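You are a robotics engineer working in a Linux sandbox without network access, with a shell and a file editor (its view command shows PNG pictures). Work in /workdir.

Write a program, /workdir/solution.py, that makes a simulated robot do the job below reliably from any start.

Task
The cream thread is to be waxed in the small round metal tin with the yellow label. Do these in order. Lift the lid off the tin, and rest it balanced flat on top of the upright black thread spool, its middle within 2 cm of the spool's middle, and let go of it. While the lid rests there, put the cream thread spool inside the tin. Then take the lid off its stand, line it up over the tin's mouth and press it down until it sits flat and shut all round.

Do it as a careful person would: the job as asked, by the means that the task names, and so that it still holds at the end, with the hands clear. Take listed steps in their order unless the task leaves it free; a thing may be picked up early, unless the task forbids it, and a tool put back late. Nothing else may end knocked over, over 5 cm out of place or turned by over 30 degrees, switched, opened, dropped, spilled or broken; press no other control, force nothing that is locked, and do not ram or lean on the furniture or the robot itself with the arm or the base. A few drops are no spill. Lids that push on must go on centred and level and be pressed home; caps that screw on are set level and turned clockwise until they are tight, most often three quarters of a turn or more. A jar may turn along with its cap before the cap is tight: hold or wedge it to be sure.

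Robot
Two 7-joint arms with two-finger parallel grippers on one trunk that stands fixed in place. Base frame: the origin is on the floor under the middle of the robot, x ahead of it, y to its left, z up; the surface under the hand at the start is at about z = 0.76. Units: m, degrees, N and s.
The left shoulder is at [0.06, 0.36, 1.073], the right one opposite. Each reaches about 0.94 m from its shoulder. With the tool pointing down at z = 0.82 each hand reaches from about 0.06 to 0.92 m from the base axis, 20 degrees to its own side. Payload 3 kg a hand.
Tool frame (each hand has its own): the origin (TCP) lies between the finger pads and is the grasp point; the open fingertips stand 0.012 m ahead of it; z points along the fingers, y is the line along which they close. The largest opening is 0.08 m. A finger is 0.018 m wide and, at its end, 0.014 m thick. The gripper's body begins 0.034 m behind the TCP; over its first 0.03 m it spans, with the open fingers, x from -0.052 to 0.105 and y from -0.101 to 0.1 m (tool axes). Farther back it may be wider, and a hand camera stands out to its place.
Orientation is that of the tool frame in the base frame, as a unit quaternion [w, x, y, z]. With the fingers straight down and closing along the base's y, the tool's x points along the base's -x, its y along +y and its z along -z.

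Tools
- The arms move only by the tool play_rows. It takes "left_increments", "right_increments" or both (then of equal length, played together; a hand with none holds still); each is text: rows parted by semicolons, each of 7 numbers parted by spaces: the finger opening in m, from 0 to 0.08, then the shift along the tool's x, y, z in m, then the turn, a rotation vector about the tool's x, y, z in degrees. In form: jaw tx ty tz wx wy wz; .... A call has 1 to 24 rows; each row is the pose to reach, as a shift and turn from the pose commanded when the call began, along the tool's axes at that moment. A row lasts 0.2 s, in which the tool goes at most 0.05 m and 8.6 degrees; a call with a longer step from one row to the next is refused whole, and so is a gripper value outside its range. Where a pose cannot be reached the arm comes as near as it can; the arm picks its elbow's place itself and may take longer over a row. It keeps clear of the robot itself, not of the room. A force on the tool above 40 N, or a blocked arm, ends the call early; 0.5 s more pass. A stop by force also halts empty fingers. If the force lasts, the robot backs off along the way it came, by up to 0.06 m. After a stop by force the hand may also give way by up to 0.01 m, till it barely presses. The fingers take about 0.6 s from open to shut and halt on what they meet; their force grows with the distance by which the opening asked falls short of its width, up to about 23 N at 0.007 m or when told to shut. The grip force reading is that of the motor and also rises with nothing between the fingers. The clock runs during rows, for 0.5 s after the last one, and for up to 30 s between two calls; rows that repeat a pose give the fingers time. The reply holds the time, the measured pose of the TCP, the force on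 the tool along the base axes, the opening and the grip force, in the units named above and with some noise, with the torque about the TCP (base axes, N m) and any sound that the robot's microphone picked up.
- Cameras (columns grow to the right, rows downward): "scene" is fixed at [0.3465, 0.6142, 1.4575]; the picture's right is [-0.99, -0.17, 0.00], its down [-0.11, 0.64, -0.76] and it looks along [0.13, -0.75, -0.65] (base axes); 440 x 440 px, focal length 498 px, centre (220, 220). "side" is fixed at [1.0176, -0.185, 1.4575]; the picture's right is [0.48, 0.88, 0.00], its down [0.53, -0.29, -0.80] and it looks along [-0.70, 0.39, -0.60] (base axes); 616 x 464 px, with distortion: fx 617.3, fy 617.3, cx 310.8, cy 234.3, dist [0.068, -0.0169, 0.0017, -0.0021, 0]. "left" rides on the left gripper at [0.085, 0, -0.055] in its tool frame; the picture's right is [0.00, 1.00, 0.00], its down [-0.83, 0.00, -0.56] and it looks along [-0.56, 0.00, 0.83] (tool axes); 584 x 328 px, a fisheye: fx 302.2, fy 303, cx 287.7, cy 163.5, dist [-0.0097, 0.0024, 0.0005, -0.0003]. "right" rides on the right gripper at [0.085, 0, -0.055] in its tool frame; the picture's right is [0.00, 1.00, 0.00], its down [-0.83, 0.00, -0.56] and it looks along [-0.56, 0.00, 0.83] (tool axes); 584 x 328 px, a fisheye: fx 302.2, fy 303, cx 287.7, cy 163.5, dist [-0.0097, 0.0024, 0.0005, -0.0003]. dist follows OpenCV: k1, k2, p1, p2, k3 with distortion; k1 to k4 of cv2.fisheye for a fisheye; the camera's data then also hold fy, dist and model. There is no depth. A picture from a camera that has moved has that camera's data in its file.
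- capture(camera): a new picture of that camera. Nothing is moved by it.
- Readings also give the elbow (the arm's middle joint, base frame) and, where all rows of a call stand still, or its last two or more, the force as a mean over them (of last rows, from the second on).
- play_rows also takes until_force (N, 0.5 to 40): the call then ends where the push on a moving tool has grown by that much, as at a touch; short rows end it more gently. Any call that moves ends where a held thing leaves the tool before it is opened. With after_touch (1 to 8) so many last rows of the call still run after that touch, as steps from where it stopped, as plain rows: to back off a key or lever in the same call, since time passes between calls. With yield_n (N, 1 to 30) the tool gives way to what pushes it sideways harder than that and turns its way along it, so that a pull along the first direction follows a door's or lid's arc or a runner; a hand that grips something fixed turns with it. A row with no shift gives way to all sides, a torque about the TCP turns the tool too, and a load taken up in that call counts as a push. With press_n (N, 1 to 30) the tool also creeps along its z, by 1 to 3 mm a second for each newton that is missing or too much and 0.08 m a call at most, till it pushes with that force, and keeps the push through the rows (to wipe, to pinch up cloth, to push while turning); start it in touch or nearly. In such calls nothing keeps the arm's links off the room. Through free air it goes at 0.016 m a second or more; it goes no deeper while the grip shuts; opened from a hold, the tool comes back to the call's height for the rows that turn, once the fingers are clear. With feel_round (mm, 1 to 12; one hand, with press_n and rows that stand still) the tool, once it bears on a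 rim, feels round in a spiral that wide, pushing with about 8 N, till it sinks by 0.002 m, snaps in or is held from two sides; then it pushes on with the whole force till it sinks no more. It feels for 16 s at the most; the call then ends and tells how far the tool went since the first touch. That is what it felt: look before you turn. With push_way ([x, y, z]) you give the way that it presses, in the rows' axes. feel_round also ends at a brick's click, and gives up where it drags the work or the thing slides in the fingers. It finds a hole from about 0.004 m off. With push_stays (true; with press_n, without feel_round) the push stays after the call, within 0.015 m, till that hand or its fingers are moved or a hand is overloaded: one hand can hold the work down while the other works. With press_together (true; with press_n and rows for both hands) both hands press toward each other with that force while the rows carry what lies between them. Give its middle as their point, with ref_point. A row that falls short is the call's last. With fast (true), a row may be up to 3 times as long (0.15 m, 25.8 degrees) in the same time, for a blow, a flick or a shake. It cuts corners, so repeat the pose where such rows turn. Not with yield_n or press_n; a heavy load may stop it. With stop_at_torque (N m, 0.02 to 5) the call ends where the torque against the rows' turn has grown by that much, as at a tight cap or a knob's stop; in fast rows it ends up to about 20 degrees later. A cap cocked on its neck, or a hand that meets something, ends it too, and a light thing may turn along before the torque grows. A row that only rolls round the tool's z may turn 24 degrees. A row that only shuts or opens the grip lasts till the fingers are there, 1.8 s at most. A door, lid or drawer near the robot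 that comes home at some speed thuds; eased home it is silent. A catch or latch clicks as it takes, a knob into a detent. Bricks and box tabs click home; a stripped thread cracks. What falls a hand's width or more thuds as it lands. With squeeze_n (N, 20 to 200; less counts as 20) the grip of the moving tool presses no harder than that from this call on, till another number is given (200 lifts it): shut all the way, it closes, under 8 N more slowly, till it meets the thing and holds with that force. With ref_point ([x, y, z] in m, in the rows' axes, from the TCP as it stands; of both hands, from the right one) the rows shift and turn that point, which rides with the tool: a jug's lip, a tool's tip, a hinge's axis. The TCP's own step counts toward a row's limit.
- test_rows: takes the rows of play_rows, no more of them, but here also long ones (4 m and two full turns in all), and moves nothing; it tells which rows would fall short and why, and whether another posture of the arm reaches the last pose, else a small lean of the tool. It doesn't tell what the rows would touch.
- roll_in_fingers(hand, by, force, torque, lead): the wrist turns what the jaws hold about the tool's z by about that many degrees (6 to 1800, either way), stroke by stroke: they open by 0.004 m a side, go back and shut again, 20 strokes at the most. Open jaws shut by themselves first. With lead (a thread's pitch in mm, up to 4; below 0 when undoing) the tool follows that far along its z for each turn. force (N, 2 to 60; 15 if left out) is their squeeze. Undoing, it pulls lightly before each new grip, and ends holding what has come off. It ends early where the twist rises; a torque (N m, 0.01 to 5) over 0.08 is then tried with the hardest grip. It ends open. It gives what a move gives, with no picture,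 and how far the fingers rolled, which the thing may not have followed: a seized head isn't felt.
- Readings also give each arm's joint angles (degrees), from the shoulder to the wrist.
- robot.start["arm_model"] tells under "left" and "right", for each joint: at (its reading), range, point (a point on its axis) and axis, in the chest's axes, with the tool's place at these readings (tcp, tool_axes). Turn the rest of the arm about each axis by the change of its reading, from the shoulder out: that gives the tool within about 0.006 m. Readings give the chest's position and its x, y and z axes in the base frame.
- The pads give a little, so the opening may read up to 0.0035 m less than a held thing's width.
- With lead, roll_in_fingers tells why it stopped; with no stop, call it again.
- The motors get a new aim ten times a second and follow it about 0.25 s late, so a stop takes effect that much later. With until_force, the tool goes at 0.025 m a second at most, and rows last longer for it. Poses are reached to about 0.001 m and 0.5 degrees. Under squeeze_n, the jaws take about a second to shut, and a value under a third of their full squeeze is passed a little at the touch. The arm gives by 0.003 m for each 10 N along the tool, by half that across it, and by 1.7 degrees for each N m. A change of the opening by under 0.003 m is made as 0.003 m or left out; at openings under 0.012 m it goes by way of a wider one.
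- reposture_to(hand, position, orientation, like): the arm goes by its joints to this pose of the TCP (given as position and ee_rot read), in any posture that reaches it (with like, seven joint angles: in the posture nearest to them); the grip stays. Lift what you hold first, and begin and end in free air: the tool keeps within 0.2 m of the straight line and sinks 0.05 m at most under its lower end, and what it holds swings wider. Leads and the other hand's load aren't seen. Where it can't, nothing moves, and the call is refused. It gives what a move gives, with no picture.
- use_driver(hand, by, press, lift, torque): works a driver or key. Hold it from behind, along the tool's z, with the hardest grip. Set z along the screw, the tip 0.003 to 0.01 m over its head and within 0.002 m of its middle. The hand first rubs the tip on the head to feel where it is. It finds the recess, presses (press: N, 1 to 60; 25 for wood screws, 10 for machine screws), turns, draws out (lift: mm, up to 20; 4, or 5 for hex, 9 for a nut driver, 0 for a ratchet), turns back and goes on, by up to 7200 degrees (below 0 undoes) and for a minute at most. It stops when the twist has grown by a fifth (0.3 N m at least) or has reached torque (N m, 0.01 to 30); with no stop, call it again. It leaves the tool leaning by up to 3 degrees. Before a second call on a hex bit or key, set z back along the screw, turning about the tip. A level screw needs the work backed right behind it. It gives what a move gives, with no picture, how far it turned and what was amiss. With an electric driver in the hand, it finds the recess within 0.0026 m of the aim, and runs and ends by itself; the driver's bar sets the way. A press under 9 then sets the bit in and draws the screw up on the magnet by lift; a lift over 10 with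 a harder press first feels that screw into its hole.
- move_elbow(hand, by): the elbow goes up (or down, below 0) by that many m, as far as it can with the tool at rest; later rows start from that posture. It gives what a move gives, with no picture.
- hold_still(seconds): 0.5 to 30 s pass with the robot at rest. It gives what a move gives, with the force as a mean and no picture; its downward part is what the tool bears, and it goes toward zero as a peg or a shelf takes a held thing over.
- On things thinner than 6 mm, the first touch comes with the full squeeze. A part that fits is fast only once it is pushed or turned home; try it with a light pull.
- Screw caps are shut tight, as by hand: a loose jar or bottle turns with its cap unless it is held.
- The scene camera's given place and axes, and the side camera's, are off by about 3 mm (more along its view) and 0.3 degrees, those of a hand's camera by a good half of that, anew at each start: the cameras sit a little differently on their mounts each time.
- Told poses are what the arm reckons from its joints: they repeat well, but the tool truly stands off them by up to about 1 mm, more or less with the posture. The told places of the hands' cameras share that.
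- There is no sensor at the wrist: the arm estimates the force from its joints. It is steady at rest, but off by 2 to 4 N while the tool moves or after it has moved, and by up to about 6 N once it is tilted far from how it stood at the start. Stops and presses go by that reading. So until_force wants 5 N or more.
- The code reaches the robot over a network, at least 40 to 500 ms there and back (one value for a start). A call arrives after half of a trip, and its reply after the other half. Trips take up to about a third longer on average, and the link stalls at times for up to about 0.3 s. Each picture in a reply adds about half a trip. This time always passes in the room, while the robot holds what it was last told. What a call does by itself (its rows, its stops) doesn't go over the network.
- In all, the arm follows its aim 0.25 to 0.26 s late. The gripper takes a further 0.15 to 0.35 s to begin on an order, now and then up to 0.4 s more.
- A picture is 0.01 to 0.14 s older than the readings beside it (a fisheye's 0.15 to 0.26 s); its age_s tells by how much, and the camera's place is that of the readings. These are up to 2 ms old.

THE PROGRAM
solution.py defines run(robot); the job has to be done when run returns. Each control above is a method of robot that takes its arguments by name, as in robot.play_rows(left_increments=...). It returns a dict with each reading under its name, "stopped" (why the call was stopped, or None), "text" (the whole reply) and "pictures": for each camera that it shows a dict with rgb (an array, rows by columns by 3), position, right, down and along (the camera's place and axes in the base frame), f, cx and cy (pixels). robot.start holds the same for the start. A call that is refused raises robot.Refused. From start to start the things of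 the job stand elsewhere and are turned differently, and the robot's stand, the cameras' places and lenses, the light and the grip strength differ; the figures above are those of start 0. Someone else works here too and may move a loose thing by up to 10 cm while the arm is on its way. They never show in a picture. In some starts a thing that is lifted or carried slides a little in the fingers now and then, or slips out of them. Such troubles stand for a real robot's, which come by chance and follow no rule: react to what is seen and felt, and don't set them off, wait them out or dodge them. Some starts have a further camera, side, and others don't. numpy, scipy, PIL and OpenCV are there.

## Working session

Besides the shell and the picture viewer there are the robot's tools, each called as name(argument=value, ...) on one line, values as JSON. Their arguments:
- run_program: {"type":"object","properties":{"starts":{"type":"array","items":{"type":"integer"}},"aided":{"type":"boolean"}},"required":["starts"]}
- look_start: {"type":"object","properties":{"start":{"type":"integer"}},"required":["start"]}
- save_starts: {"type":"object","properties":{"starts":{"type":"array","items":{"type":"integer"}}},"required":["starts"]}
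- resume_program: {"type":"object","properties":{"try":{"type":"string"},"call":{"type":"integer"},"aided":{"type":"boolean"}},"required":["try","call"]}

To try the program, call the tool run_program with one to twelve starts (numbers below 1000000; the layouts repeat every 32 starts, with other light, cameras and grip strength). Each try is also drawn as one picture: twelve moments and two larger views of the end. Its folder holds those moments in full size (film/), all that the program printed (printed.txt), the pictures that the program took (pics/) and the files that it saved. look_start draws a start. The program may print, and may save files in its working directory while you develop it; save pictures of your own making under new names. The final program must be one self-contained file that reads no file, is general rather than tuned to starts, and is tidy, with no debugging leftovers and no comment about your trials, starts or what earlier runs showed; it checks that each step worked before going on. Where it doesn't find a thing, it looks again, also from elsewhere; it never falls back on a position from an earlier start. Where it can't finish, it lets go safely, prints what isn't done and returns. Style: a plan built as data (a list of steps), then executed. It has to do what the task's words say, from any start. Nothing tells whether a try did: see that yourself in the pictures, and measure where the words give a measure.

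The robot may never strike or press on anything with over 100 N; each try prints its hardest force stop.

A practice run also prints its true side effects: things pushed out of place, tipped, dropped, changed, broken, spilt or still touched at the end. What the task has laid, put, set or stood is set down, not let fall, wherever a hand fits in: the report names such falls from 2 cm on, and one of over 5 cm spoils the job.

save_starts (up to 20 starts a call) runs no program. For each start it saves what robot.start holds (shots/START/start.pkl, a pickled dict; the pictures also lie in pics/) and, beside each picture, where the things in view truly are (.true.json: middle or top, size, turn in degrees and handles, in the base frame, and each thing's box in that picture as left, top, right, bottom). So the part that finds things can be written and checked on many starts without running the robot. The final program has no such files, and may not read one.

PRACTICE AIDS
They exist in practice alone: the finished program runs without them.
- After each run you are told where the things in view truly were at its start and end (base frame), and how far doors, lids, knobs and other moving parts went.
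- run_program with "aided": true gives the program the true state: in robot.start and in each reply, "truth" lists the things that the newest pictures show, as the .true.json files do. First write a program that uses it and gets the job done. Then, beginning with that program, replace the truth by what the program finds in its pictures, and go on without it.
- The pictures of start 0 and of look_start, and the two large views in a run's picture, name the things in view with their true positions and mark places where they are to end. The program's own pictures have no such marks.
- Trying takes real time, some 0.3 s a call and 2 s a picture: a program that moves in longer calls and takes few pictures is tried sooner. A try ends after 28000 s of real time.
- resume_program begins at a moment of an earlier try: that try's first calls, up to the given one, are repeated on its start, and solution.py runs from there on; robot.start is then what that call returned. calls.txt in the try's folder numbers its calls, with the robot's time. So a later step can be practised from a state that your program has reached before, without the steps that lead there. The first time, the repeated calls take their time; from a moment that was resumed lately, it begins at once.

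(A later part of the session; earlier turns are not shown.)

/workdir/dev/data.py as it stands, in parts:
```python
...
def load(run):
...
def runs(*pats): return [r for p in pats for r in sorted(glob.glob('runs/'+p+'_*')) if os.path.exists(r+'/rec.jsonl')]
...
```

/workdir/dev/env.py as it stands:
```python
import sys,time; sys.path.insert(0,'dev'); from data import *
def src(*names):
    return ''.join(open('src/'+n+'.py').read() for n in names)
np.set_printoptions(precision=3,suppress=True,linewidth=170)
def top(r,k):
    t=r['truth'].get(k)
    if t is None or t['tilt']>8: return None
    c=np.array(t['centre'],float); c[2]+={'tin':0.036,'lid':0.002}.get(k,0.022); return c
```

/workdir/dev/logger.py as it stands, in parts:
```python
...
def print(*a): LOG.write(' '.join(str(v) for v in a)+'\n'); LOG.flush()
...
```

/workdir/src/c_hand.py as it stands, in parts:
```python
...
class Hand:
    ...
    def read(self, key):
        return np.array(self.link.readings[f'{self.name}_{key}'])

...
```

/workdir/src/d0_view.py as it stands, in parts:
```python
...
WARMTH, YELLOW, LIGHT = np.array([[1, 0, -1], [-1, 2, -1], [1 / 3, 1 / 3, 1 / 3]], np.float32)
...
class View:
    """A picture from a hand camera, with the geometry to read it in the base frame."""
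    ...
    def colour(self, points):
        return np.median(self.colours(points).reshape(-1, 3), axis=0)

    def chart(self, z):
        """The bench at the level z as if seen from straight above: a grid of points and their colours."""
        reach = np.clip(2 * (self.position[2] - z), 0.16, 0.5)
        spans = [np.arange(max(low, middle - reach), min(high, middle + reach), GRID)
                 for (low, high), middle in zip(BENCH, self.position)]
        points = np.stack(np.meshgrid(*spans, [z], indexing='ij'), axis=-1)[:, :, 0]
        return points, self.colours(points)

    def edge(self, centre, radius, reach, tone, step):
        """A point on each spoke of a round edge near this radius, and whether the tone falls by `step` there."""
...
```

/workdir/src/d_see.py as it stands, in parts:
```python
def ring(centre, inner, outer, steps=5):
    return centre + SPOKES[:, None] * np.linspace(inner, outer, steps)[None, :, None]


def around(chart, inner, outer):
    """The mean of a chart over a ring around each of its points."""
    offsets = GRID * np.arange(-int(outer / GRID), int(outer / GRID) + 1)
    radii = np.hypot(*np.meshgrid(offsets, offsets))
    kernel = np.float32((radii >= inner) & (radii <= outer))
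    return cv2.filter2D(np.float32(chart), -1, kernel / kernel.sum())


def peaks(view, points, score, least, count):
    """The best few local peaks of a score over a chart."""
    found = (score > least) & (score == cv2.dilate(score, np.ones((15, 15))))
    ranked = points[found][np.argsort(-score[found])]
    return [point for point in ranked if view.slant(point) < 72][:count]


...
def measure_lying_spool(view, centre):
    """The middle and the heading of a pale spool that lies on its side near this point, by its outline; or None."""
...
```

```bash
cd /workdir && cat src/e_job.py
```

```text
# ---------------------------------------------------------------- the job

class Job:
    """What is known of the things, and the steps that work on them."""

    def __init__(self, robot):
        self.link = Link(robot)
        self.hands = [Hand(self.link, name) for name in HANDS]
        self.places = {}                # the middle of each thing's top, by name
        self.table = TABLE
        self.spool_heading = 0.0        # of the cream spool, if it lies on its side
        self.gauger = None              # the hand that felt the height of the shut lid

    @property
    def lid_fast(self):
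        """The lid pops as it leaves its seat and snaps as it takes again."""
        return self.link.sounds[-1:] != ['pop']

    # ------------------------------------------------------------ looking

    def observe(self, hand):
        """Takes a picture with the hand's camera and notes the things that stand in it."""
        view = hand.look()
        seen = find_things(view, self.table, self.lid_fast)
        if hand.load:
            seen.pop(hand.load.name, None)
            if hand.load.name == 'lid':
                self.follow_lid(hand, view)
        elif 'cream' not in seen and 'cream' not in self.places:
            lying = find_lying_spool(view, self.table)
            if lying:
                seen['cream'], self.spool_heading = lying[0] + SPOOL_R * UP, lying[1]
        if 'lid' in seen and seen['lid'][2] > self.table + TIN_H:
            seen['tin'] = at(seen['lid'], self.table + TIN_H)
        self.places.update(seen)

    def follow_lid(self, hand, view):
        """Notes where the lid sits in the fingers, if the view shows it."""
        tcp = hand.read('position')
        top = tcp + hand.rot @ hand.load.offset
        dot = find_dot(view, top[2])
        if dot is not None and np.linalg.norm(dot - top) < 0.02:
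            hand.load = hand.load._replace(offset=hand.rot.T @ (view.on_level(dot, top[2]) - tcp))

    def outlooks(self):
        """Poses for a search: above where the hands are, then along lanes over the whole bench."""
        for hand in self.hands:
            if hand.aim and not hand.parked:
                yield [(hand, at(hand.position + back * hand.rot[:, 0], SWEEP_Z), hand.rot) for back in (0.0, 0.12)]
        for lane, hand in itertools.product(SWEEP_LANES, self.hands):
            yield [(hand, np.array([x, hand.side * lane, SWEEP_Z]), orientation(0, lean)) for x, lean in SWEEP_STATIONS]

    def look_for(self, *names):
        """Searches with the hand cameras till the named things are seen. Returns those that are not."""
        for outlooks in self.outlooks():
            if all(name in self.places for name in names):
                break
            for hand, position, rot in outlooks:
                q = hand.arm.posture(position, rot)
                if q is not None:
                    self.take_turn(hand).travel(position, rot, q, jaw=0.0)
                    self.observe(hand)
        return [name for name in names if name not in self.places]

    def search(self, *names):
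        missing = self.look_for(*names)
        if missing:
            raise Setback(f'not found: {", ".join(missing)}')

    def sight(self, hand, name, within=0.02):
        """Where the thing is now; it is a setback if it is not about where it was."""
        before, home = self.places.pop(name), hand.position
        self.observe(hand)
        for aside in (0.02, -0.02):
            if name not in self.places:
                hand.go(home + aside * hand.rot[:, 1] + 0.02 * UP)
                self.observe(hand)
                hand.go(home)
        if name not in self.places:
            raise Setback(f'the {name} is no longer where it was')
        if np.linalg.norm(self.places[name] - before) > within:
            raise Setback(f'the {name} has moved')
        return self.places[name]

    def calibrate(self, hand, name):
        """Measures how the camera sits on the hand, from several views of one thing."""
        rot, place, sightings = hand.rot, self.places[name], []
        for roll, above, angle in ((0, 0.01, 46), (-40, 0.04, 40), (-40, 0.09, 22), (40, 0.09, 22), (40, 0.02, 44)):
            turned = rot @ Rotation.from_euler('z', roll, degrees=True).as_matrix()
            position = look_pose(place, turned, self.carry_height(turned) + above, angle)
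            q = hand.arm.solve(position, turned, hand.joints)
            if q is not None and hand.arm.slack(q) > 3:
                hand.go(position, turned)
                view = hand.look()
                point = find_things(view, self.table, self.lid_fast).get(name)
                if point is not None and np.linalg.norm(point - place) < 0.008:
                    sightings.append((view, point))
        hand.go(at(place, max(hand.position[2], self.carry_height(rot) + 0.02)), rot)
        if len(sightings) >= 3:
            hand.mount = fit_mount(sightings)

    def lid_is_on(self, name):
        lid, stand = self.places['lid'], self.places[name]
        return distance(lid, stand) < (TIN_R if name == 'tin' else SPOOL_R) and abs(lid[2] - stand[2] - 0.004) < 0.012

    # ------------------------------------------------------------ choosing how to reach

    def room(self, position, rot, jaw, ignoring):
        """How far the hand in this pose keeps from the things, and its body from the bench."""
        radii = {'tin': TIN_R, 'lid': LID_R}
        obstacles = [Cylinder(place[:2], radii.get(name, SPOOL_R), place[2])
                     for name, place in self.places.items() if name not in ignoring]
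        points = hand_points(position, rot, jaw)
        return min(clearance(points, obstacles), points[:len(HAND_BODY), 2].min() - self.table)

    def carry_height(self, rot):
        """The TCP's height at which the whole hand passes over the tin."""
        return self.table + SHUT_H + 0.014 - hand_points(np.zeros(3), rot, OPEN)[:, 2].min()

    def stance(self, hand, lean, stop, before):
        """The best orientation for a grip at this stop; it follows on from the stance before, if there is one."""
        options = []
        for azimuth in stop.azimuths:
            rot = orientation(azimuth, lean)
            position = pinch_pose(stop.xy, stop.tip_z, rot)
            room = self.room(position, rot, stop.jaw, stop.ignoring)
            turn = 0 if before is None else angle_between(before.rot, rot)
            if room > 0.003 and turn < 100:
                cost = 1500 * max(0.0, 0.015 - room) + 0.08 * abs(azimuth) + 0.03 * turn + hand.doubt(position, rot)
                options.append((cost, position, rot))
        for cost, position, rot in sorted(options, key=lambda option: option[0]):
            q = hand.arm.posture(position, rot) if before is None else hand.arm.solve(position, rot, before.q)
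            if q is None or hand.arm.slack(q) < 8:
                continue
            over = look_pose(at(stop.xy, stop.tip_z), rot, stop.tip_z + 0.08, 22)
            if all(hand.arm.solve(place, rot, q) is not None for place in (over, at(position, TRAVEL_Z))):
                return Stance(cost + hand.arm.strain(q), rot, q)
        return None

    def reach(self, *stops, favourite=None):
        """The hand and its stance at each stop, with one lean for all so that a carried thing stays level."""
        options = []
        for lean, hand in itertools.product((0, 14, 25, 34), self.hands):
            if any(cost < lean for cost, _, _ in options):
                break
            stances = []
            for stop in stops:
                stances.append(self.stance(hand, lean, stop, stances[-1] if stances else None))
                if stances[-1] is None:
                    break
            else:
                cost = np.mean([stance.cost for stance in stances]) + lean + 4 * (hand.mount is None)
                options.append((cost + 30 * (favourite not in (None, hand)), hand, stances))
        if not options:
            raise Setback('neither hand can reach there')
        return min(options, key=lambda option: option[0])[1:]

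    def take_turn(self, hand):
        """Parks the other hand, so that this one has the bench to itself."""
        for other in self.hands:
            if other is not hand:
                other.park()
        return hand

    def approach(self, hand, stance, name, jaw):
        """Comes over a thing, looking from high up and again from close by. Returns its place."""
        self.take_turn(hand).travel(at(self.places[name], TRAVEL_Z), stance.rot, stance.q, jaw)
        place = self.sight(hand, name, 0.03)
        if hand.mount is None and self.gauger:
            self.calibrate(hand, name)
        hand.go(look_pose(place, stance.rot, max(self.carry_height(stance.rot), place[2] + 0.06), 38))
        return self.sight(hand, name)

    def descend(self, hand, stop, above):
        """Brings the fingertips straight down to this far above the stop, if there is still room for the hand."""
        goal = pinch_pose(stop.xy, stop.tip_z, hand.rot)
        if self.room(goal, hand.rot, stop.jaw, stop.ignoring) < 0.001:
            raise Setback('something has come in the way')
        hand.go(at(goal, hand.position[2]))
        hand.way_out = (above + 0.03) * UP
        hand.go(goal + above * UP, pace=0.005, until_force=10)

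    def pick_up(self, hand, name, height):
        """Lifts the thing that the fingers have closed on."""
        offset = hand.rot.T @ (self.places.pop(name) - hand.read('position')) * [1, 0, 1]
        hand.load, hand.way_out = Load(name, hand.gap, hand.position, hand.rot, offset), np.zeros(3)
        hand.go(at(hand.position, height))

    # ------------------------------------------------------------ opening the tin

    def top_stop(self):
        return Stop(self.places['lid'], self.table + SHUT_H, 0.0, ('lid', 'tin'))

    def over_lid(self):
        """Brings a hand with shut fingers over the lid, the one that gauged it if that can be."""
        self.search('lid', 'tin')
        hand, (stance,) = self.reach(self.top_stop(), favourite=self.gauger)
        return hand, self.approach(hand, stance, 'lid', 0.0)

    def gauge_tin(self):
        """Feels the height of the shut lid: the measure for all grips, and for the lid when it is back."""
        self.search('lid', 'tin', 'black', 'cream')
        hand, _ = self.over_lid()
        self.descend(hand, self.top_stop(), 0.015)
        height = hand.touch(0.03)
        hand.let_go()
        if height is None:
            raise Setback('the fingers did not meet the lid')
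        self.table, self.gauger = height - SHUT_H, hand

    def hold_poses(self, azimuth):
        """The poses of the hand that holds the tin from one side and of the one that pinches its lid."""
        tin, pull_rot = self.places['tin'], orientation(azimuth + 180, 42)
        return ((at(tin - 0.008 * heading(azimuth), self.table + 0.061), orientation(azimuth, 63, camera_ahead=True)),
                (pinch_pose(tin, self.table + TIN_H, pull_rot), pull_rot))

    def hold_room(self, azimuth):
        (hold, hold_rot), pull = self.hold_poses(azimuth)
        way_in = [(hold - back * heading(azimuth), hold_rot) for back in (0.0, 0.025, 0.05)]
        return min(self.room(*pose, OPEN, ('tin', 'lid')) for pose in (*way_in, pull))

    def hold_plan(self):
        """Which hand holds the tin, toward which azimuth, and the postures of both arms."""
        options = []
        for (holder, puller), azimuth in itertools.product((self.hands, self.hands[::-1]), range(-135, 136, 15)):
            room, (hold, pull) = self.hold_room(azimuth), self.hold_poses(azimuth)
            hold_q = holder.arm.posture(*hold) if room > 0.003 else None
            pull_q = puller.arm.posture(*pull) if hold_q is not None else None
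            if pull_q is None:
                continue
            holding, pulling = holder.arm.balls(hold_q), puller.arm.balls(pull_q)
            space = min(between(holding, pulling), between(holding, puller.arm.balls(puller.parking[2])) - 0.05,
                        *(clearance(centres, [POLE], radii) for centres, radii in (holding, pulling)))
            if space > 0.02:
                cost = (holder.arm.strain(hold_q) + puller.arm.strain(pull_q) + holder.doubt(*hold) + puller.doubt(*pull)
                        + 300 * max(0.0, 0.08 - space) + 1500 * max(0.0, 0.012 - room)
                        + 30 * max(0.0, 0.2 - heading(azimuth)[0]))
                options.append((cost, holder, puller, azimuth, hold_q, pull_q))
        if not options:
            raise Setback('there is no room to hold the tin')
        return min(options, key=lambda option: option[0])[1:]

    def loosen_lid(self):
        """One hand holds the tin down while the other pulls the lid out of its seat and leaves it lying on it."""
        _, lid = self.over_lid()
        holder, puller, azimuth, hold_q, pull_q = self.hold_plan()
        (hold, hold_rot), (_, pull_rot) = self.hold_poses(azimuth)
        toward = heading(azimuth)

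        self.take_turn(holder).travel(at(hold - 0.05 * toward, TRAVEL_Z + 0.01), hold_rot, hold_q, OPEN)
        self.sight(holder, 'lid')
        holder.go(hold - 0.05 * toward + 0.05 * UP)
        self.sight(holder, 'lid', 0.012)
        if self.hold_room(azimuth) < 0:
            raise Setback('something has come in the way')
        holder.go(hold - 0.045 * toward, until_force=10)
        self.sight(holder, 'lid', 0.012)
        holder.way_out = -0.05 * toward
        holder.go(hold, pace=0.005, until_force=10)
        if not 0.068 < holder.set_jaw(0.0, squeeze_n=200) < 0.075:
            raise Setback('the tin is not in the grip')

        over = pinch_pose(lid, self.table + SHUT_H + 0.008, pull_rot)
        puller.travel(at(over + 0.09 * toward, TRAVEL_Z + 0.01), pull_rot, pull_q, 0.045)
        puller.way_out = 0.07 * toward + 0.07 * UP
        puller.go(over + 0.015 * (toward + UP))
        puller.go(over)
        self.pull_lid(puller, lid)
        for hand in (puller, holder):
            hand.let_go()
            hand.park()
        if self.lid_fast:
            raise Setback('the lid did not come loose')

    def pull_lid(self, hand, lid):
        """Feels for the lid's top, pinches its rim and pulls till it pops."""
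        top = hand.touch(0.014)
        if top is None:
            raise Setback('the fingers did not meet the lid')
        hand.go(hand.position + 0.005 * UP)
        hand.set_jaw(OPEN)
        seat = pinch_pose(lid, top - 0.0038, hand.rot)
        hand.land(seat)
        hand.set_jaw(0.0, squeeze_n=200)
        for lift in (0.007, 0.015):
            if self.lid_fast and hand.gap > 0.06:
                hand.move(seat + lift * UP, pace=0.0015, dwell=2)
        if hand.gap > 0.06:
            hand.move(seat + 0.004 * UP, pace=0.004)
        hand.set_jaw(OPEN)
        hand.go(hand.position + 0.012 * UP)

    # ------------------------------------------------------------ moving the lid

    def lid_stop(self, stand):
        """Where the fingertips are when they hold the lid on the tin or on the black spool."""
        height = {'tin': LOOSE_H, 'black': SPOOL_H + LID_H}[stand] - 0.005
        return Stop(self.places[stand], self.table + height, OPEN, ('lid', stand))

    def take_lid(self, target):
        """Grips the lid where it lies and lifts it. Returns the hand and its stance for the target."""
        self.search('lid', 'tin', 'black')
        stand = next((name for name in ('tin', 'black') if self.lid_is_on(name)), None)
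        if stand == 'tin' and self.lid_fast:
            self.loosen_lid()
        lid = self.places['lid']
        stop = self.lid_stop(stand) if stand else Stop(lid, max(self.table, lid[2] - 0.007), OPEN, ('lid',))
        hand, (taking, laying) = self.reach(stop._replace(xy=lid), self.lid_stop(target))
        lid, tip_z = self.approach(hand, taking, 'lid', OPEN), stop.tip_z
        self.descend(hand, stop._replace(xy=lid), 0.012)
        if tip_z < self.table + 0.005:
            tip_z = (hand.touch(0.018) or tip_z) + 0.0003
        for higher in (0.0, 0.0008, 0.0016):
            hand.land(pinch_pose(lid, tip_z + higher, hand.rot))
            if hand.set_jaw(0.0, squeeze_n=20) < 0.0703 or stand != 'tin':
                break
            hand.set_jaw(OPEN)
        if not 0.066 < hand.gap < 0.0706:
            raise Setback('the lid is not in the grip')
        self.pick_up(hand, 'lid', self.carry_height(hand.rot))
        return hand, laying

    def rest_lid(self):
        """Lays the lid flat on the black spool."""
        hand, laying = self.take_lid('black')
        hand.go(look_pose(self.places['black'], laying.rot, self.carry_height(laying.rot), 24), laying.rot)
        top = self.sight(hand, 'black', 0.03) + LID_H * UP
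        rest = top - hand.rot @ hand.load.offset
        hand.go(at(rest, hand.position[2]))
        hand.go(rest + 0.008 * UP, pace=0.005, until_force=10)
        touched = hand.touch(0.014)
        hand.check_hold()
        if touched is None:
            raise Setback('the lid did not come down on the black spool')
        hand.load, hand.way_out = None, 0.03 * UP
        hand.go(hand.position + 0.001 * UP)
        hand.let_go()
        self.places['lid'] = top
        hand.go(look_pose(top, hand.rot, self.carry_height(hand.rot) + 0.02, 38))
        self.sight(hand, 'lid', 0.009)

    def lay_lid(self):
        """Lays the lid on the tin's mouth, centred and without pressing it."""
        hand, laying = self.take_lid('tin')
        height = self.carry_height(laying.rot) + 0.02
        hand.go(look_pose(self.places['tin'], laying.rot, height, 28), laying.rot)
        top = at(self.sight(hand, 'tin', 0.03), self.table + LOOSE_H)
        rest = top + 0.0025 * UP - hand.rot @ hand.load.offset
        hand.go(at(rest, height))
        hand.land(rest, sideways=0.0007)
        hand.load, hand.way_out = None, 0.02 * UP
        hand.let_go()
        self.places['lid'] = top
        hand.go(look_pose(top, hand.rot, height, 38))
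        if distance(self.sight(hand, 'lid'), top) > 0.0022:
            raise Setback('the lid lies off centre')

    def press_lid(self):
        """Drives the lid home with a firm push in its middle, and feels that it sits as low as it did all round."""
        hand, lid = self.over_lid()
        if not self.lid_is_on('tin'):
            raise Setback('the lid is not on the tin', back_to=Job.lay_lid)
        shut = self.table + SHUT_H
        give = 0.003 + 0.018 * distance(lid, hand.arm.base) ** 2     # the arm is softer the farther it reaches
        self.descend(hand, self.top_stop(), 0.012)
        for depth in (give, 1.5 * give):
            if not self.lid_fast:
                hand.move(pinch_pose(lid, shut - depth, hand.rot), pace=(0.012 + depth) / 2, dwell=3)
                hand.go(pinch_pose(lid, shut + 0.012, hand.rot), dwell=2)
        if not self.lid_fast:
            raise Setback('the lid did not snap shut', back_to=Job.lay_lid)
        heights = []
        for azimuth in (0, 120, 240):
            hand.go(pinch_pose(lid + 0.02 * heading(azimuth), shut + 0.005, hand.rot))
            heights.append(hand.touch(0.009))
            hand.go(at(hand.position, hand.position[2] + 0.006))
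        if None in heights or max(heights) > shut + 0.0008:
            raise Setback('the lid has caught without going home', back_to=Job.lay_lid)

    # ------------------------------------------------------------ the cream spool

    def mouth_stop(self):
        return Stop(self.places['tin'], self.table + TIN_H - 0.0165, 0.031, ('tin',))

    def spool_stop(self):
        """Where the fingertips are when they hold the cream spool: by its top, or across it if it lies."""
        spool = self.places['cream']
        if spool[2] > self.table + 0.035:
            return Stop(spool, spool[2] - 0.009, 0.052, ('cream',))
        azimuths = (self.spool_heading + np.array([-10, 0, 10, 170, 180, 190]) + 180) % 360 - 180
        return Stop(spool, self.table + 0.009, 0.052, ('cream',), azimuths)

    def lower_spool(self):
        """Takes the cream spool, lowers it as far into the tin as the fingers go, and frees it there."""
        hand, (taking, lowering) = self.reach(self.spool_stop(), self.mouth_stop())
        self.approach(hand, taking, 'cream', 0.052)
        stop = self.spool_stop()
        if min(abs((bearing(-hand.rot[:, 0]) - azimuth + 180) % 360 - 180) for azimuth in stop.azimuths) > 10:
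            raise Setback('the cream spool lies another way than it seemed')
        self.descend(hand, stop, 0.0)
        if not 0.02 < hand.set_jaw(0.0, squeeze_n=20) < 0.031:
            raise Setback('the cream spool is not in the grip')
        height = hand.position[2] + TIN_H + 0.015
        self.pick_up(hand, 'cream', height)
        hand.go(look_pose(self.places['tin'], lowering.rot, height, 27), lowering.rot)
        self.sight(hand, 'tin', 0.03)
        self.descend(hand, self.mouth_stop(), 0.006)
        hand.move(hand.position - 0.006 * UP, pace=0.003, until_force=6)
        hand.load = None
        hand.set_jaw(0.031)
        if hand.set_jaw(0.0) > 0.005:
            hand.set_jaw(0.034)
            hand.go(hand.position + 0.012 * UP, pace=0.004)
            hand.set_jaw(0.0)
        return hand

    def load_tin(self):
        """Puts the cream spool in the open tin, and feels that it is there."""
        self.search('tin', 'black', 'lid')
        if not self.lid_is_on('black'):
            raise Setback('the lid is not on the black spool', back_to=Job.rest_lid)
        if self.look_for('cream'):
            hand, (stance,) = self.reach(self.mouth_stop())
            self.approach(hand, stance, 'tin', 0.0)
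            self.descend(hand, self.mouth_stop(), 0.0)
        else:
            hand = self.lower_spool()
        felt = hand.touch(0.027)
        hand.way_out = np.zeros(3)
        hand.go(at(hand.position, self.carry_height(hand.rot)), pace=0.02)
        if felt is None:
            raise Setback('the cream spool is not in the tin')

    # ------------------------------------------------------------ ending

    def let_go(self):
        for hand in sorted(self.hands, key=lambda hand: -hand.position[2]):
            with contextlib.suppress(Setback):
                hand.let_go()

    def recover(self):
        """After a setback: lets go safely, and takes against the poses that led to it."""
        for hand in self.hands:
            if hand.aim and not hand.parked:
                hand.doubts.append(hand.aim)
        self.let_go()

    def clear_hands(self):
        self.let_go()
        for hand in sorted(self.hands, key=lambda hand: -hand.position[2]):
            hand.park()


Step = namedtuple('Step', 'name action')

PLAN = [
    Step('find and gauge the tin', Job.gauge_tin),
    Step('pull the lid loose', Job.loosen_lid),
    Step('rest the lid on the black spool', Job.rest_lid),
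    Step('put the cream spool in the tin', Job.load_tin),
    Step('lay the lid on the tin', Job.lay_lid),
    Step('press the lid shut', Job.press_lid),
    Step('take the hands away', Job.clear_hands),
]
TRIES = 6


def run(robot):
    job, setbacks, index = Job(robot), Counter(), 0
    while index < len(PLAN):
        step = PLAN[index]
        try:
            step.action(job)
            print(f'done: {step.name}')
            index += 1
        except Setback as setback:
            print(f'{step.name}: {setback}')
            job.recover()
            setbacks[step] += 1
            index = [planned.action for planned in PLAN].index(setback.back_to or step.action)
            if setbacks[step] >= TRIES:
                print('not done: ' + '; '.join(planned.name for planned in PLAN[index:]))
                with contextlib.suppress(Setback):
                    job.clear_hands()
                return
```

View /workdir/m2.png

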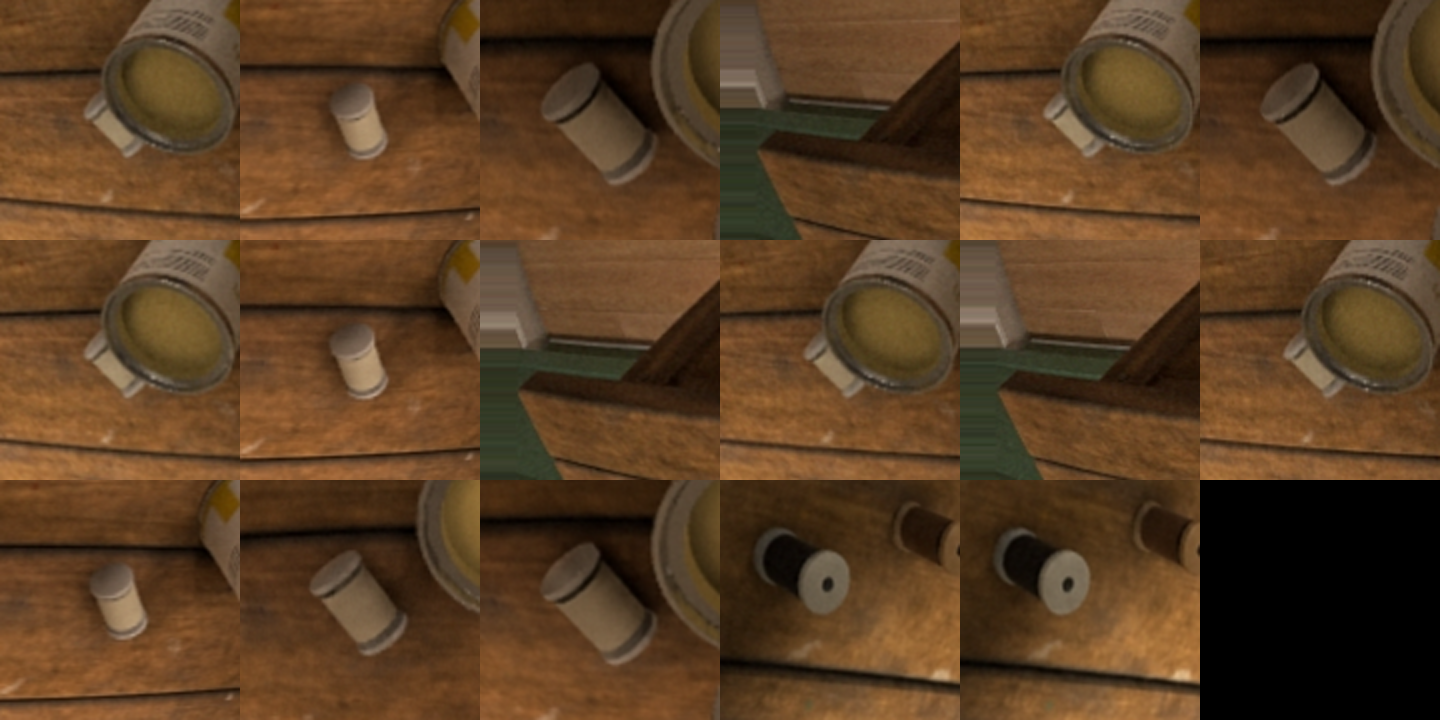

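```bash
cd /workdir && cat dev/evallie.py dev/logger.py dbuild.sh lg.sh
```

```text
exec(open('dev/env.py').read()); exec(src('a_head','d0_view','d_see'))
D=[r for x in runs(*sys.argv[1].split(',')) for r in load(x)]; step=int(sys.argv[2]); ims=[]; T=[]
for k,r in enumerate(D):
    c=r['truth'].get('cream'); lying=c and c['tilt']>60 and c['tilt']<120 and c['centre'][2]<.776
    if not lying and (k%step or r['carry']): continue
    v=View(r['pic'],None if r.get('mount') is None else np.array(r['mount'])); t=time.time(); f=find_lying_spool(v,.76); T.append(time.time()-t)
    vis=lying and v.shows(ring(np.array(c['centre']),.03,.03,1),True).all() and distance(c['centre'],v.position)<.45
    if f and lying and distance(f[0],c['centre'])<.02: print('ok',r['file'],((f[0]-c['centre'])*1000).round(1),round(f[1])%180,c['yaw']%180); continue
    if f and 'cream' in find_spools(v,.76): continue
    if f or vis:
        p=f[0] if f else np.array(c['centre']); print('FALSE' if f else 'miss',r['file'],p); u=v.project(p)
        ims.append(cv2.resize(cv2.getRectSubPix(r['pic']['rgb'],(120,120),(float(u[0]),float(u[1]))),None,fx=2,fy=2,interpolation=cv2.INTER_CUBIC))
print(len(T),np.mean(T),np.max(T))
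if ims: sheet(ims[:24],6,'m2.png')

import json,sys as _sys
LOG=open('log.txt','w'); REC=open('rec.jsonl','w'); IDS={}; LAST={}
def print(*a): LOG.write(' '.join(str(v) for v in a)+'\n'); LOG.flush()
np.set_printoptions(precision=4,suppress=True,linewidth=200)
def _ident(truth):
    out={}; sp=[t for t in truth if t['name']=='thread spool']
    if not IDS:
        IDS.update(zip(('black','cream'),sp))
    for t in truth:
        if t['name']=='lid': out['lid']=t
        if t['name']=='small wax polish tin': out['tin']=t
    rest=[]
    for t in sp:
        k=[k for k in IDS if k not in out and np.linalg.norm(np.array(IDS[k]['centre'])-t['centre'])<0.006]
        if k: out[k[0]]=IDS[k[0]]=t
        else: rest.append(t)
    for t in rest:
        if 'brown' not in IDS and t['yaw']==-90: out['brown']=IDS['brown']=t; continue
        k=[k for k in ('cream','black') if k not in out]
        if k:
            k=min(k,key=lambda k:abs((IDS[k]['yaw']-t['yaw']+180)%360-180)*0.002+np.linalg.norm(np.array(IDS[k]['centre'])-t['centre'])); out[k]=IDS[k]=t
    return out
_look=Hand.look
def look(self):
    if not IDS and self.link.robot.start.get('truth'): _ident(self.link.robot.start['truth'])
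    v=_look(self); r=self.link.readings
    truth=_ident(r['truth']) if r.get('truth') else {}
    LAST.clear(); LAST.update(truth)
    f=_sys._getframe(1); tags=[]
    while f and f.f_code.co_name!='run': tags.append(f.f_code.co_name); f=f.f_back
    REC.write(json.dumps(dict(hand=self.name,cam=v.told[0].tolist(),tags=tags,fast=self.link.sounds[-1:]!=['pop'],t=r['clock'],gap=self.gap,jaw=self.jaw,pos=self.read('position').tolist(),rot=self.rot.tolist(),mount=None if self.mount is None else list(self.mount),carry=self.load and self.load.name,
        offset=self.load and self.load.offset.tolist(),truth={k:{a:t.get(a) for a in ('centre','tilt','yaw','box','foot_top_z')} for k,t in truth.items()}))+'\n'); REC.flush()
    return v
Hand.look=look
def _wrap(cls,name,show):
    f=getattr(cls,name)
    def g(self,*a,**k):
        r=f(self,*a,**k); print('   ',name,show(self,a,r)); return r
    setattr(cls,name,g)
def _azl(R): return (round(bearing(-R[:,0])),round(np.degrees(np.arccos(min(1,-R[2,2])))))
def _err(name,p): return (np.round((p-LAST[name]['centre'])[:2]*1000,1) if name in LAST else '')
_wrap(Job,'reach',lambda s,a,r:(r[0].name,[(_azl(x.rot),round(x.cost)) for x in r[1]],'t=%.0f'%s.link.readings['clock']))
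_wrap(Job,'hold_plan',lambda s,a,r:(r[0].name,r[2]))
_wrap(Job,'sight',lambda s,a,r:'%s %s %s err %s'%(a[0].name[0],a[1],r,_err(a[1],r)))
_wrap(Job,'calibrate',lambda s,a,r:a[0].mount)
_wrap(Job,'look_for',lambda s,a,r:(a,r))
_wrap(Hand,'touch',lambda s,a,r:r and round(float(r),4))
_wrap(Hand,'set_jaw',lambda s,a,r:(a,r,s.link.sounds))
_follow=Job.follow_lid
def follow(s,h,v):
    b=h.load.offset; _follow(s,h,v)
    print('    held: grip %s seen %s true %s'%(b*1000,h.load.offset*1000 if h.load.offset is not b else None,'lid' in LAST and ((1000*h.rot.T@(LAST['lid']['centre']+0.002*UP-h.read('position'))).round(1),LAST['lid']['tilt'])))
Job.follow_lid=follow
_call=Link.call
def call(self,control,**k):
    r=_call(self,control,**k)
    f=_sys._getframe(2).f_code.co_name
    if r.get('stopped') and f!='touch': print('    STOP',f,r['stopped'])
    if 'thud' in r['text']: print('    THUD',f)
    if f=='press_lid': print('    press',[(r[h+'_position'][2],r[h+'_force'][2]) for h in HANDS if r[h+'_position'][2]<0.9],self.sounds)
    return r
Link.call=call

TR=open('trace.txt','w')
_move=Hand.move
def move(self,position=None,rot=None,*a,**k):
    goal=self.position if position is None else np.asarray(position)
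    r=_move(self,position,rot,*a,**k); f=_sys._getframe(1); tags=[]
    while f and len(tags)<3 and f.f_code.co_name!='run':
        if f.f_code.co_name not in('g','go'): tags.append(f.f_code.co_name)
        f=f.f_back
    R=Rotation.from_quat(np.roll(self.read('ee_rot'), -1)).as_matrix()
    TR.write('%.1f %s %s %s miss %s %.1f q %s F %s gap %.4f %s\n'%(self.link.readings['clock'],self.name[0],'/'.join(tags[:2]),goal,((self.read('position')-goal)*1000).round(1),angle_between(R,self.rot),self.read('joint angles').round(),self.read('force').round(),self.gap,'STOP' if r else '')); TR.flush()
    return r
Hand.move=move
cat src/a_head.py src/b_arm.py src/c_hand.py src/d0_view.py ${1:-src/d_see.py} src/e_job.py dev/logger.py $2 > solution.py
n=${1:-$(ls -d runs/* | tail -1 | sed 's/runs\///;s/_.*//')}; for d in runs/${n}_*; do echo "== $d"; grep -vE "${2:-^    }" $d/log.txt | sed 's/^done: .*/./' | tr '\n' ' ' | sed 's/  */ /g'; echo; tail -3 $d/printed.txt; done
```

```bash
cd /workdir && cat dev/env.py; OMP_NUM_THREADS=1 python dev/evallie.py 030 2
```

```text
import sys,time; sys.path.insert(0,'dev'); from data import *
def src(*names):
    return ''.join(open('src/'+n+'.py').read() for n in names)
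np.set_printoptions(precision=3,suppress=True,linewidth=170)
def top(r,k):
    t=r['truth'].get(k)
    if t is None or t['tilt']>8: return None
    c=np.array(t['centre'],float); c[2]+={'tin':0.036,'lid':0.002}.get(k,0.022); return c
miss runs/030_start19/pics/181_left.png [ 0.768 -0.162  0.774]
ok runs/030_start19/pics/195_right.png [ 1.4 -0.1  0. ] 30 119.0
miss runs/030_start19/pics/215_right.png [ 0.768 -0.162  0.774]
ok runs/030_start19/pics/219_right.png [1.1 0.1 0. ] 18 119.0
miss runs/030_start19/pics/222_right.png [ 0.768 -0.162  0.774]
FALSE runs/030_start19/pics/238_left.png [ 0.595 -0.319  0.774]
miss runs/030_start19/pics/242_left.png [ 0.768 -0.162  0.774]
ok runs/030_start19/pics/256_right.png [ 1.3 -0.1  0. ] 30 119.0
ok runs/030_start19/pics/276_right.png [1.6 0.3 0. ] 30 119.0
ok runs/030_start19/pics/280_right.png [ 1.4 -0.2  0. ] 18 119.0
miss runs/030_start19/pics/283_right.png [ 0.768 -0.162  0.774]
miss runs/030_start19/pics/303_left.png [ 0.768 -0.162  0.774]
ok runs/030_start19/pics/316_right.png [ 1.4 -0.5  0. ] 30 119.0
miss runs/030_start19/pics/335_right.png [ 0.768 -0.162  0.774]
ok runs/030_start19/pics/340_right.png [ 1.3 -0.6  0. ] 30 119.0
ok runs/030_start19/pics/343_right.png [ 2.1 -0.5  0. ] 30 119.0
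FALSE runs/030_start19/pics/358_left.png [ 0.595 -0.319  0.774]
miss runs/030_start19/pics/362_left.png [ 0.768 -0.162  0.774]
ok runs/030_start19/pics/376_right.png [ 2.8 -1.3  0. ] 24 119.0
ok runs/030_start19/pics/395_right.png [2.9 0.6 0. ] 30 119.0
ok runs/030_start19/pics/399_right.png [1.  0.2 0. ] 18 119.0
ok runs/030_start19/pics/402_right.png [ 2.2 -0.6  0. ] 30 119.0
FALSE runs/030_start19/pics/417_left.png [ 0.595 -0.319  0.774]
miss runs/030_start19/pics/421_left.png [ 0.768 -0.162  0.774]
ok runs/030_start19/pics/435_right.png [ 1.8 -0.5  0. ] 18 119.0
miss runs/030_start19/pics/453_right.png [ 0.768 -0.162  0.774]
miss runs/030_start19/pics/458_right.png [ 0.768 -0.162  0.774]
miss runs/030_start19/pics/461_right.png [ 0.768 -0.162  0.774]
FALSE runs/030_start6/pics/212_right.png [0.385 0.3   0.774]
FALSE runs/030_start6/pics/236_right.png [0.386 0.3   0.774]
240 0.06251920759677887 0.12233090400695801
```

```bash
cd /workdir && cat > dev/liedbg.py <<'EOF'
exec(open('dev/env.py').read()); exec(src('a_head','d0_view','d_see'))
D=[r for x in runs('030') if x.endswith(('start19','start6')) for r in load(x)]
for r in D:
    if not any(k in r['file'] for k in sys.argv[1:]): continue
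    v=View(r['pic'],None if r.get('mount') is None else np.array(r['mount']))
    points, colours = v.chart(.774)
    warmth = np.minimum(colours @ WARMTH, v.wood @ WARMTH)
    score = around(warmth, 0.032, 0.04) - around(warmth, 0, 0.016)
    print(r['file'],v.wood,v.wood@WARMTH)
    for p in peaks(v,points,score,0.15,6):
        pts,sharp=v.edge(p,.026,.015,-WARMTH,.15)
        th=v.colour(ring(p,0,.006))-v.wood; ar=v.colour(ring(p,.032,.04))
        print('  ',p,sharp.sum(),measure_lying_spool(v,p),'warm %.2f light %.2f yellow %.2f | local %.2f %.2f'%(th@WARMTH,th@LIGHT,th@YELLOW,(th+v.wood-ar)@WARMTH,(th+v.wood-ar)@LIGHT))
EOF
python dev/liedbg.py 19/pics/215 19/pics/222 19/pics/238 19/pics/453 19/pics/458 19/pics/195 19/pics/219 6/pics/212
```

```text
runs/030_start19/pics/195_right.png [4.557 4.15  3.619] 0.93804455
   [ 0.688 -0.079  0.774] 49 None warm -0.56 light 0.48 yellow -0.13 | local -0.55 0.61
   [ 0.694 -0.499  0.774] 9 None warm -0.59 light -0.16 yellow 0.22 | local -0.57 -0.16
   [ 0.771 -0.166  0.774] 56 (array([ 0.769, -0.162,  0.774]), np.float64(29.999999262503472)) warm -0.39 light 0.36 yellow -0.02 | local -0.51 0.62
   [ 0.628 -0.459  0.774] 19 None warm -0.52 light 0.36 yellow -0.13 | local -0.53 0.35
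   [ 0.969 -0.267  0.774] 35 None warm -0.48 light 0.64 yellow -0.06 | local -0.22 0.81
   [ 0.526 -0.387  0.774] 26 None warm -0.37 light 0.20 yellow -0.07 | local -0.37 0.20
runs/030_start19/pics/215_right.png [4.673 4.285 3.776] 0.8973632
   [ 0.757 -0.169  0.774] 50 None warm -0.52 light 0.34 yellow -0.12 | local -0.65 0.49
   [ 0.693 -0.069  0.774] 45 None warm -0.56 light 0.63 yellow -0.12 | local -0.47 0.51
   [ 0.772 -0.16   0.774] 58 None warm -0.45 light 0.73 yellow -0.03 | local -0.55 0.83
   [ 0.787 -0.153  0.774] 52 None warm -0.43 light 0.71 yellow -0.02 | local -0.55 0.64
   [1.032 0.05  0.774] 32 None warm -0.53 light 0.90 yellow -0.08 | local -0.42 0.52
   [ 0.78  -0.001  0.774] 29 None warm -0.58 light 0.23 yellow -0.10 | local -0.65 0.29
runs/030_start19/pics/219_right.png [4.607 4.199 3.641] 0.9662099
   [ 0.822 -0.499  0.774] 15 None warm -0.67 light -0.11 yellow 0.27 | local -0.67 -0.11
   [ 0.777 -0.16   0.774] 58 (array([ 0.769, -0.162,  0.774]), np.float64(17.99560115814775)) warm -0.45 light 0.46 yellow -0.07 | local -0.52 0.69
   [1.049 0.051 0.774] 38 None warm -0.60 light 0.95 yellow -0.12 | local -0.11 0.65
   [ 0.681 -0.085  0.774] 36 None warm -0.60 light 0.65 yellow -0.16 | local -0.47 0.64
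   [ 0.596 -0.363  0.774] 26 None warm -0.44 light 0.08 yellow -0.08 | local -0.44 0.08
   [ 0.969 -0.265  0.774] 34 None warm -0.55 light 0.50 yellow -0.09 | local -0.29 0.76
runs/030_start19/pics/222_right.png [4.561 4.166 3.603] 0.95856833
   [ 0.687 -0.086  0.774] 53 None warm -0.62 light 0.66 yellow -0.17 | local -0.53 0.69
   [ 0.967 -0.277  0.774] 35 None warm -0.59 light 0.59 yellow -0.12 | local -0.10 0.57
   [ 0.772 -0.167  0.774] 57 None warm -0.38 light 0.30 yellow -0.05 | local -0.43 0.53
   [0.927 0.119 0.774] 15 None warm -0.54 light 0.29 yellow -0.15 | local -0.23 0.04
   [0.832 0.076 0.774] 54 None warm -0.07 light -1.62 yellow -0.18 | local -0.23 -1.32
   [0.874 0.109 0.774] 36 None warm -0.47 light 0.30 yellow -0.10 | local -0.50 0.48
runs/030_start19/pics/238_left.png [4.498 4.136 3.662] 0.8353057
   [ 0.766 -0.172  0.774] 45 None warm -0.46 light 0.48 yellow -0.04 | local -0.54 0.39
   [ 0.838 -0.077  0.774] 20 None warm -0.59 light 0.65 yellow -0.06 | local -0.50 0.62
   [ 0.685 -0.086  0.774] 42 None warm -0.50 light 0.25 yellow -0.09 | local -0.70 0.46
   [ 0.598 -0.314  0.774] 49 (array([ 0.595, -0.319,  0.774]), np.float64(89.99999979078783)) warm -0.44 light -0.30 yellow 0.37 | local -0.45 0.24
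   [0.666 0.103 0.774] 35 None warm -0.57 light 0.57 yellow -0.09 | local -0.16 1.21
   [0.667 0.013 0.774] 34 None warm -0.59 light 0.60 yellow -0.08 | local -0.26 1.23
runs/030_start19/pics/453_right.png [4.668 4.279 3.77 ] 0.898391
   [ 0.757 -0.168  0.774] 49 None warm -0.53 light 0.31 yellow -0.12 | local -0.66 0.47
   [ 0.693 -0.069  0.774] 43 None warm -0.56 light 0.64 yellow -0.13 | local -0.46 0.51
   [ 0.772 -0.16   0.774] 56 None warm -0.44 light 0.70 yellow -0.01 | local -0.53 0.81
   [ 0.787 -0.153  0.774] 52 None warm -0.44 light 0.74 yellow -0.02 | local -0.54 0.66
   [ 0.781 -0.006  0.774] 27 None warm -0.59 light 0.47 yellow -0.09 | local -0.67 0.56
   [0.834 0.069 0.774] 56 None warm -0.29 light -1.11 yellow -0.09 | local -0.48 -0.77
runs/030_start19/pics/458_right.png [4.587 4.177 3.616] 0.9707711
   [ 0.819 -0.498  0.774] 14 None warm -0.66 light -0.14 yellow 0.29 | local -0.66 -0.14
   [ 0.777 -0.16   0.774] 59 None warm -0.46 light 0.46 yellow -0.06 | local -0.52 0.69
   [1.05  0.051 0.774] 39 None warm -0.61 light 0.97 yellow -0.12 | local -0.12 0.66
   [ 0.681 -0.082  0.774] 39 None warm -0.63 light 0.74 yellow -0.14 | local -0.49 0.73
   [ 0.597 -0.364  0.774] 27 None warm -0.40 light 0.13 yellow -0.08 | local -0.40 0.13
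   [ 0.97  -0.265  0.774] 35 None warm -0.52 light 0.50 yellow -0.08 | local -0.24 0.76
runs/030_start6/pics/212_right.png [4.675 4.39  3.872] 0.8032098
   [0.378 0.286 0.774] 60 (array([0.385, 0.3  , 0.774]), np.float64(59.06664513540797)) warm -0.44 light -0.21 yellow -0.13 | local -0.76 0.28
   [ 0.703 -0.395  0.774] 31 None warm -0.46 light -0.61 yellow 0.33 | local -0.42 -0.40
   [0.6   0.154 0.774] 40 None warm -0.52 light 0.75 yellow -0.13 | local -0.34 0.54
   [ 0.733 -0.324  0.774] 29 None warm -0.52 light 0.67 yellow -0.08 | local -0.35 0.36
   [0.793 0.193 0.774] 21 None warm -0.62 light 0.40 yellow -0.16 | local -0.13 0.27
   [ 0.775 -0.395  0.774] 3 None warm -0.47 light 0.52 yellow -0.09 | local -0.38 0.11
```

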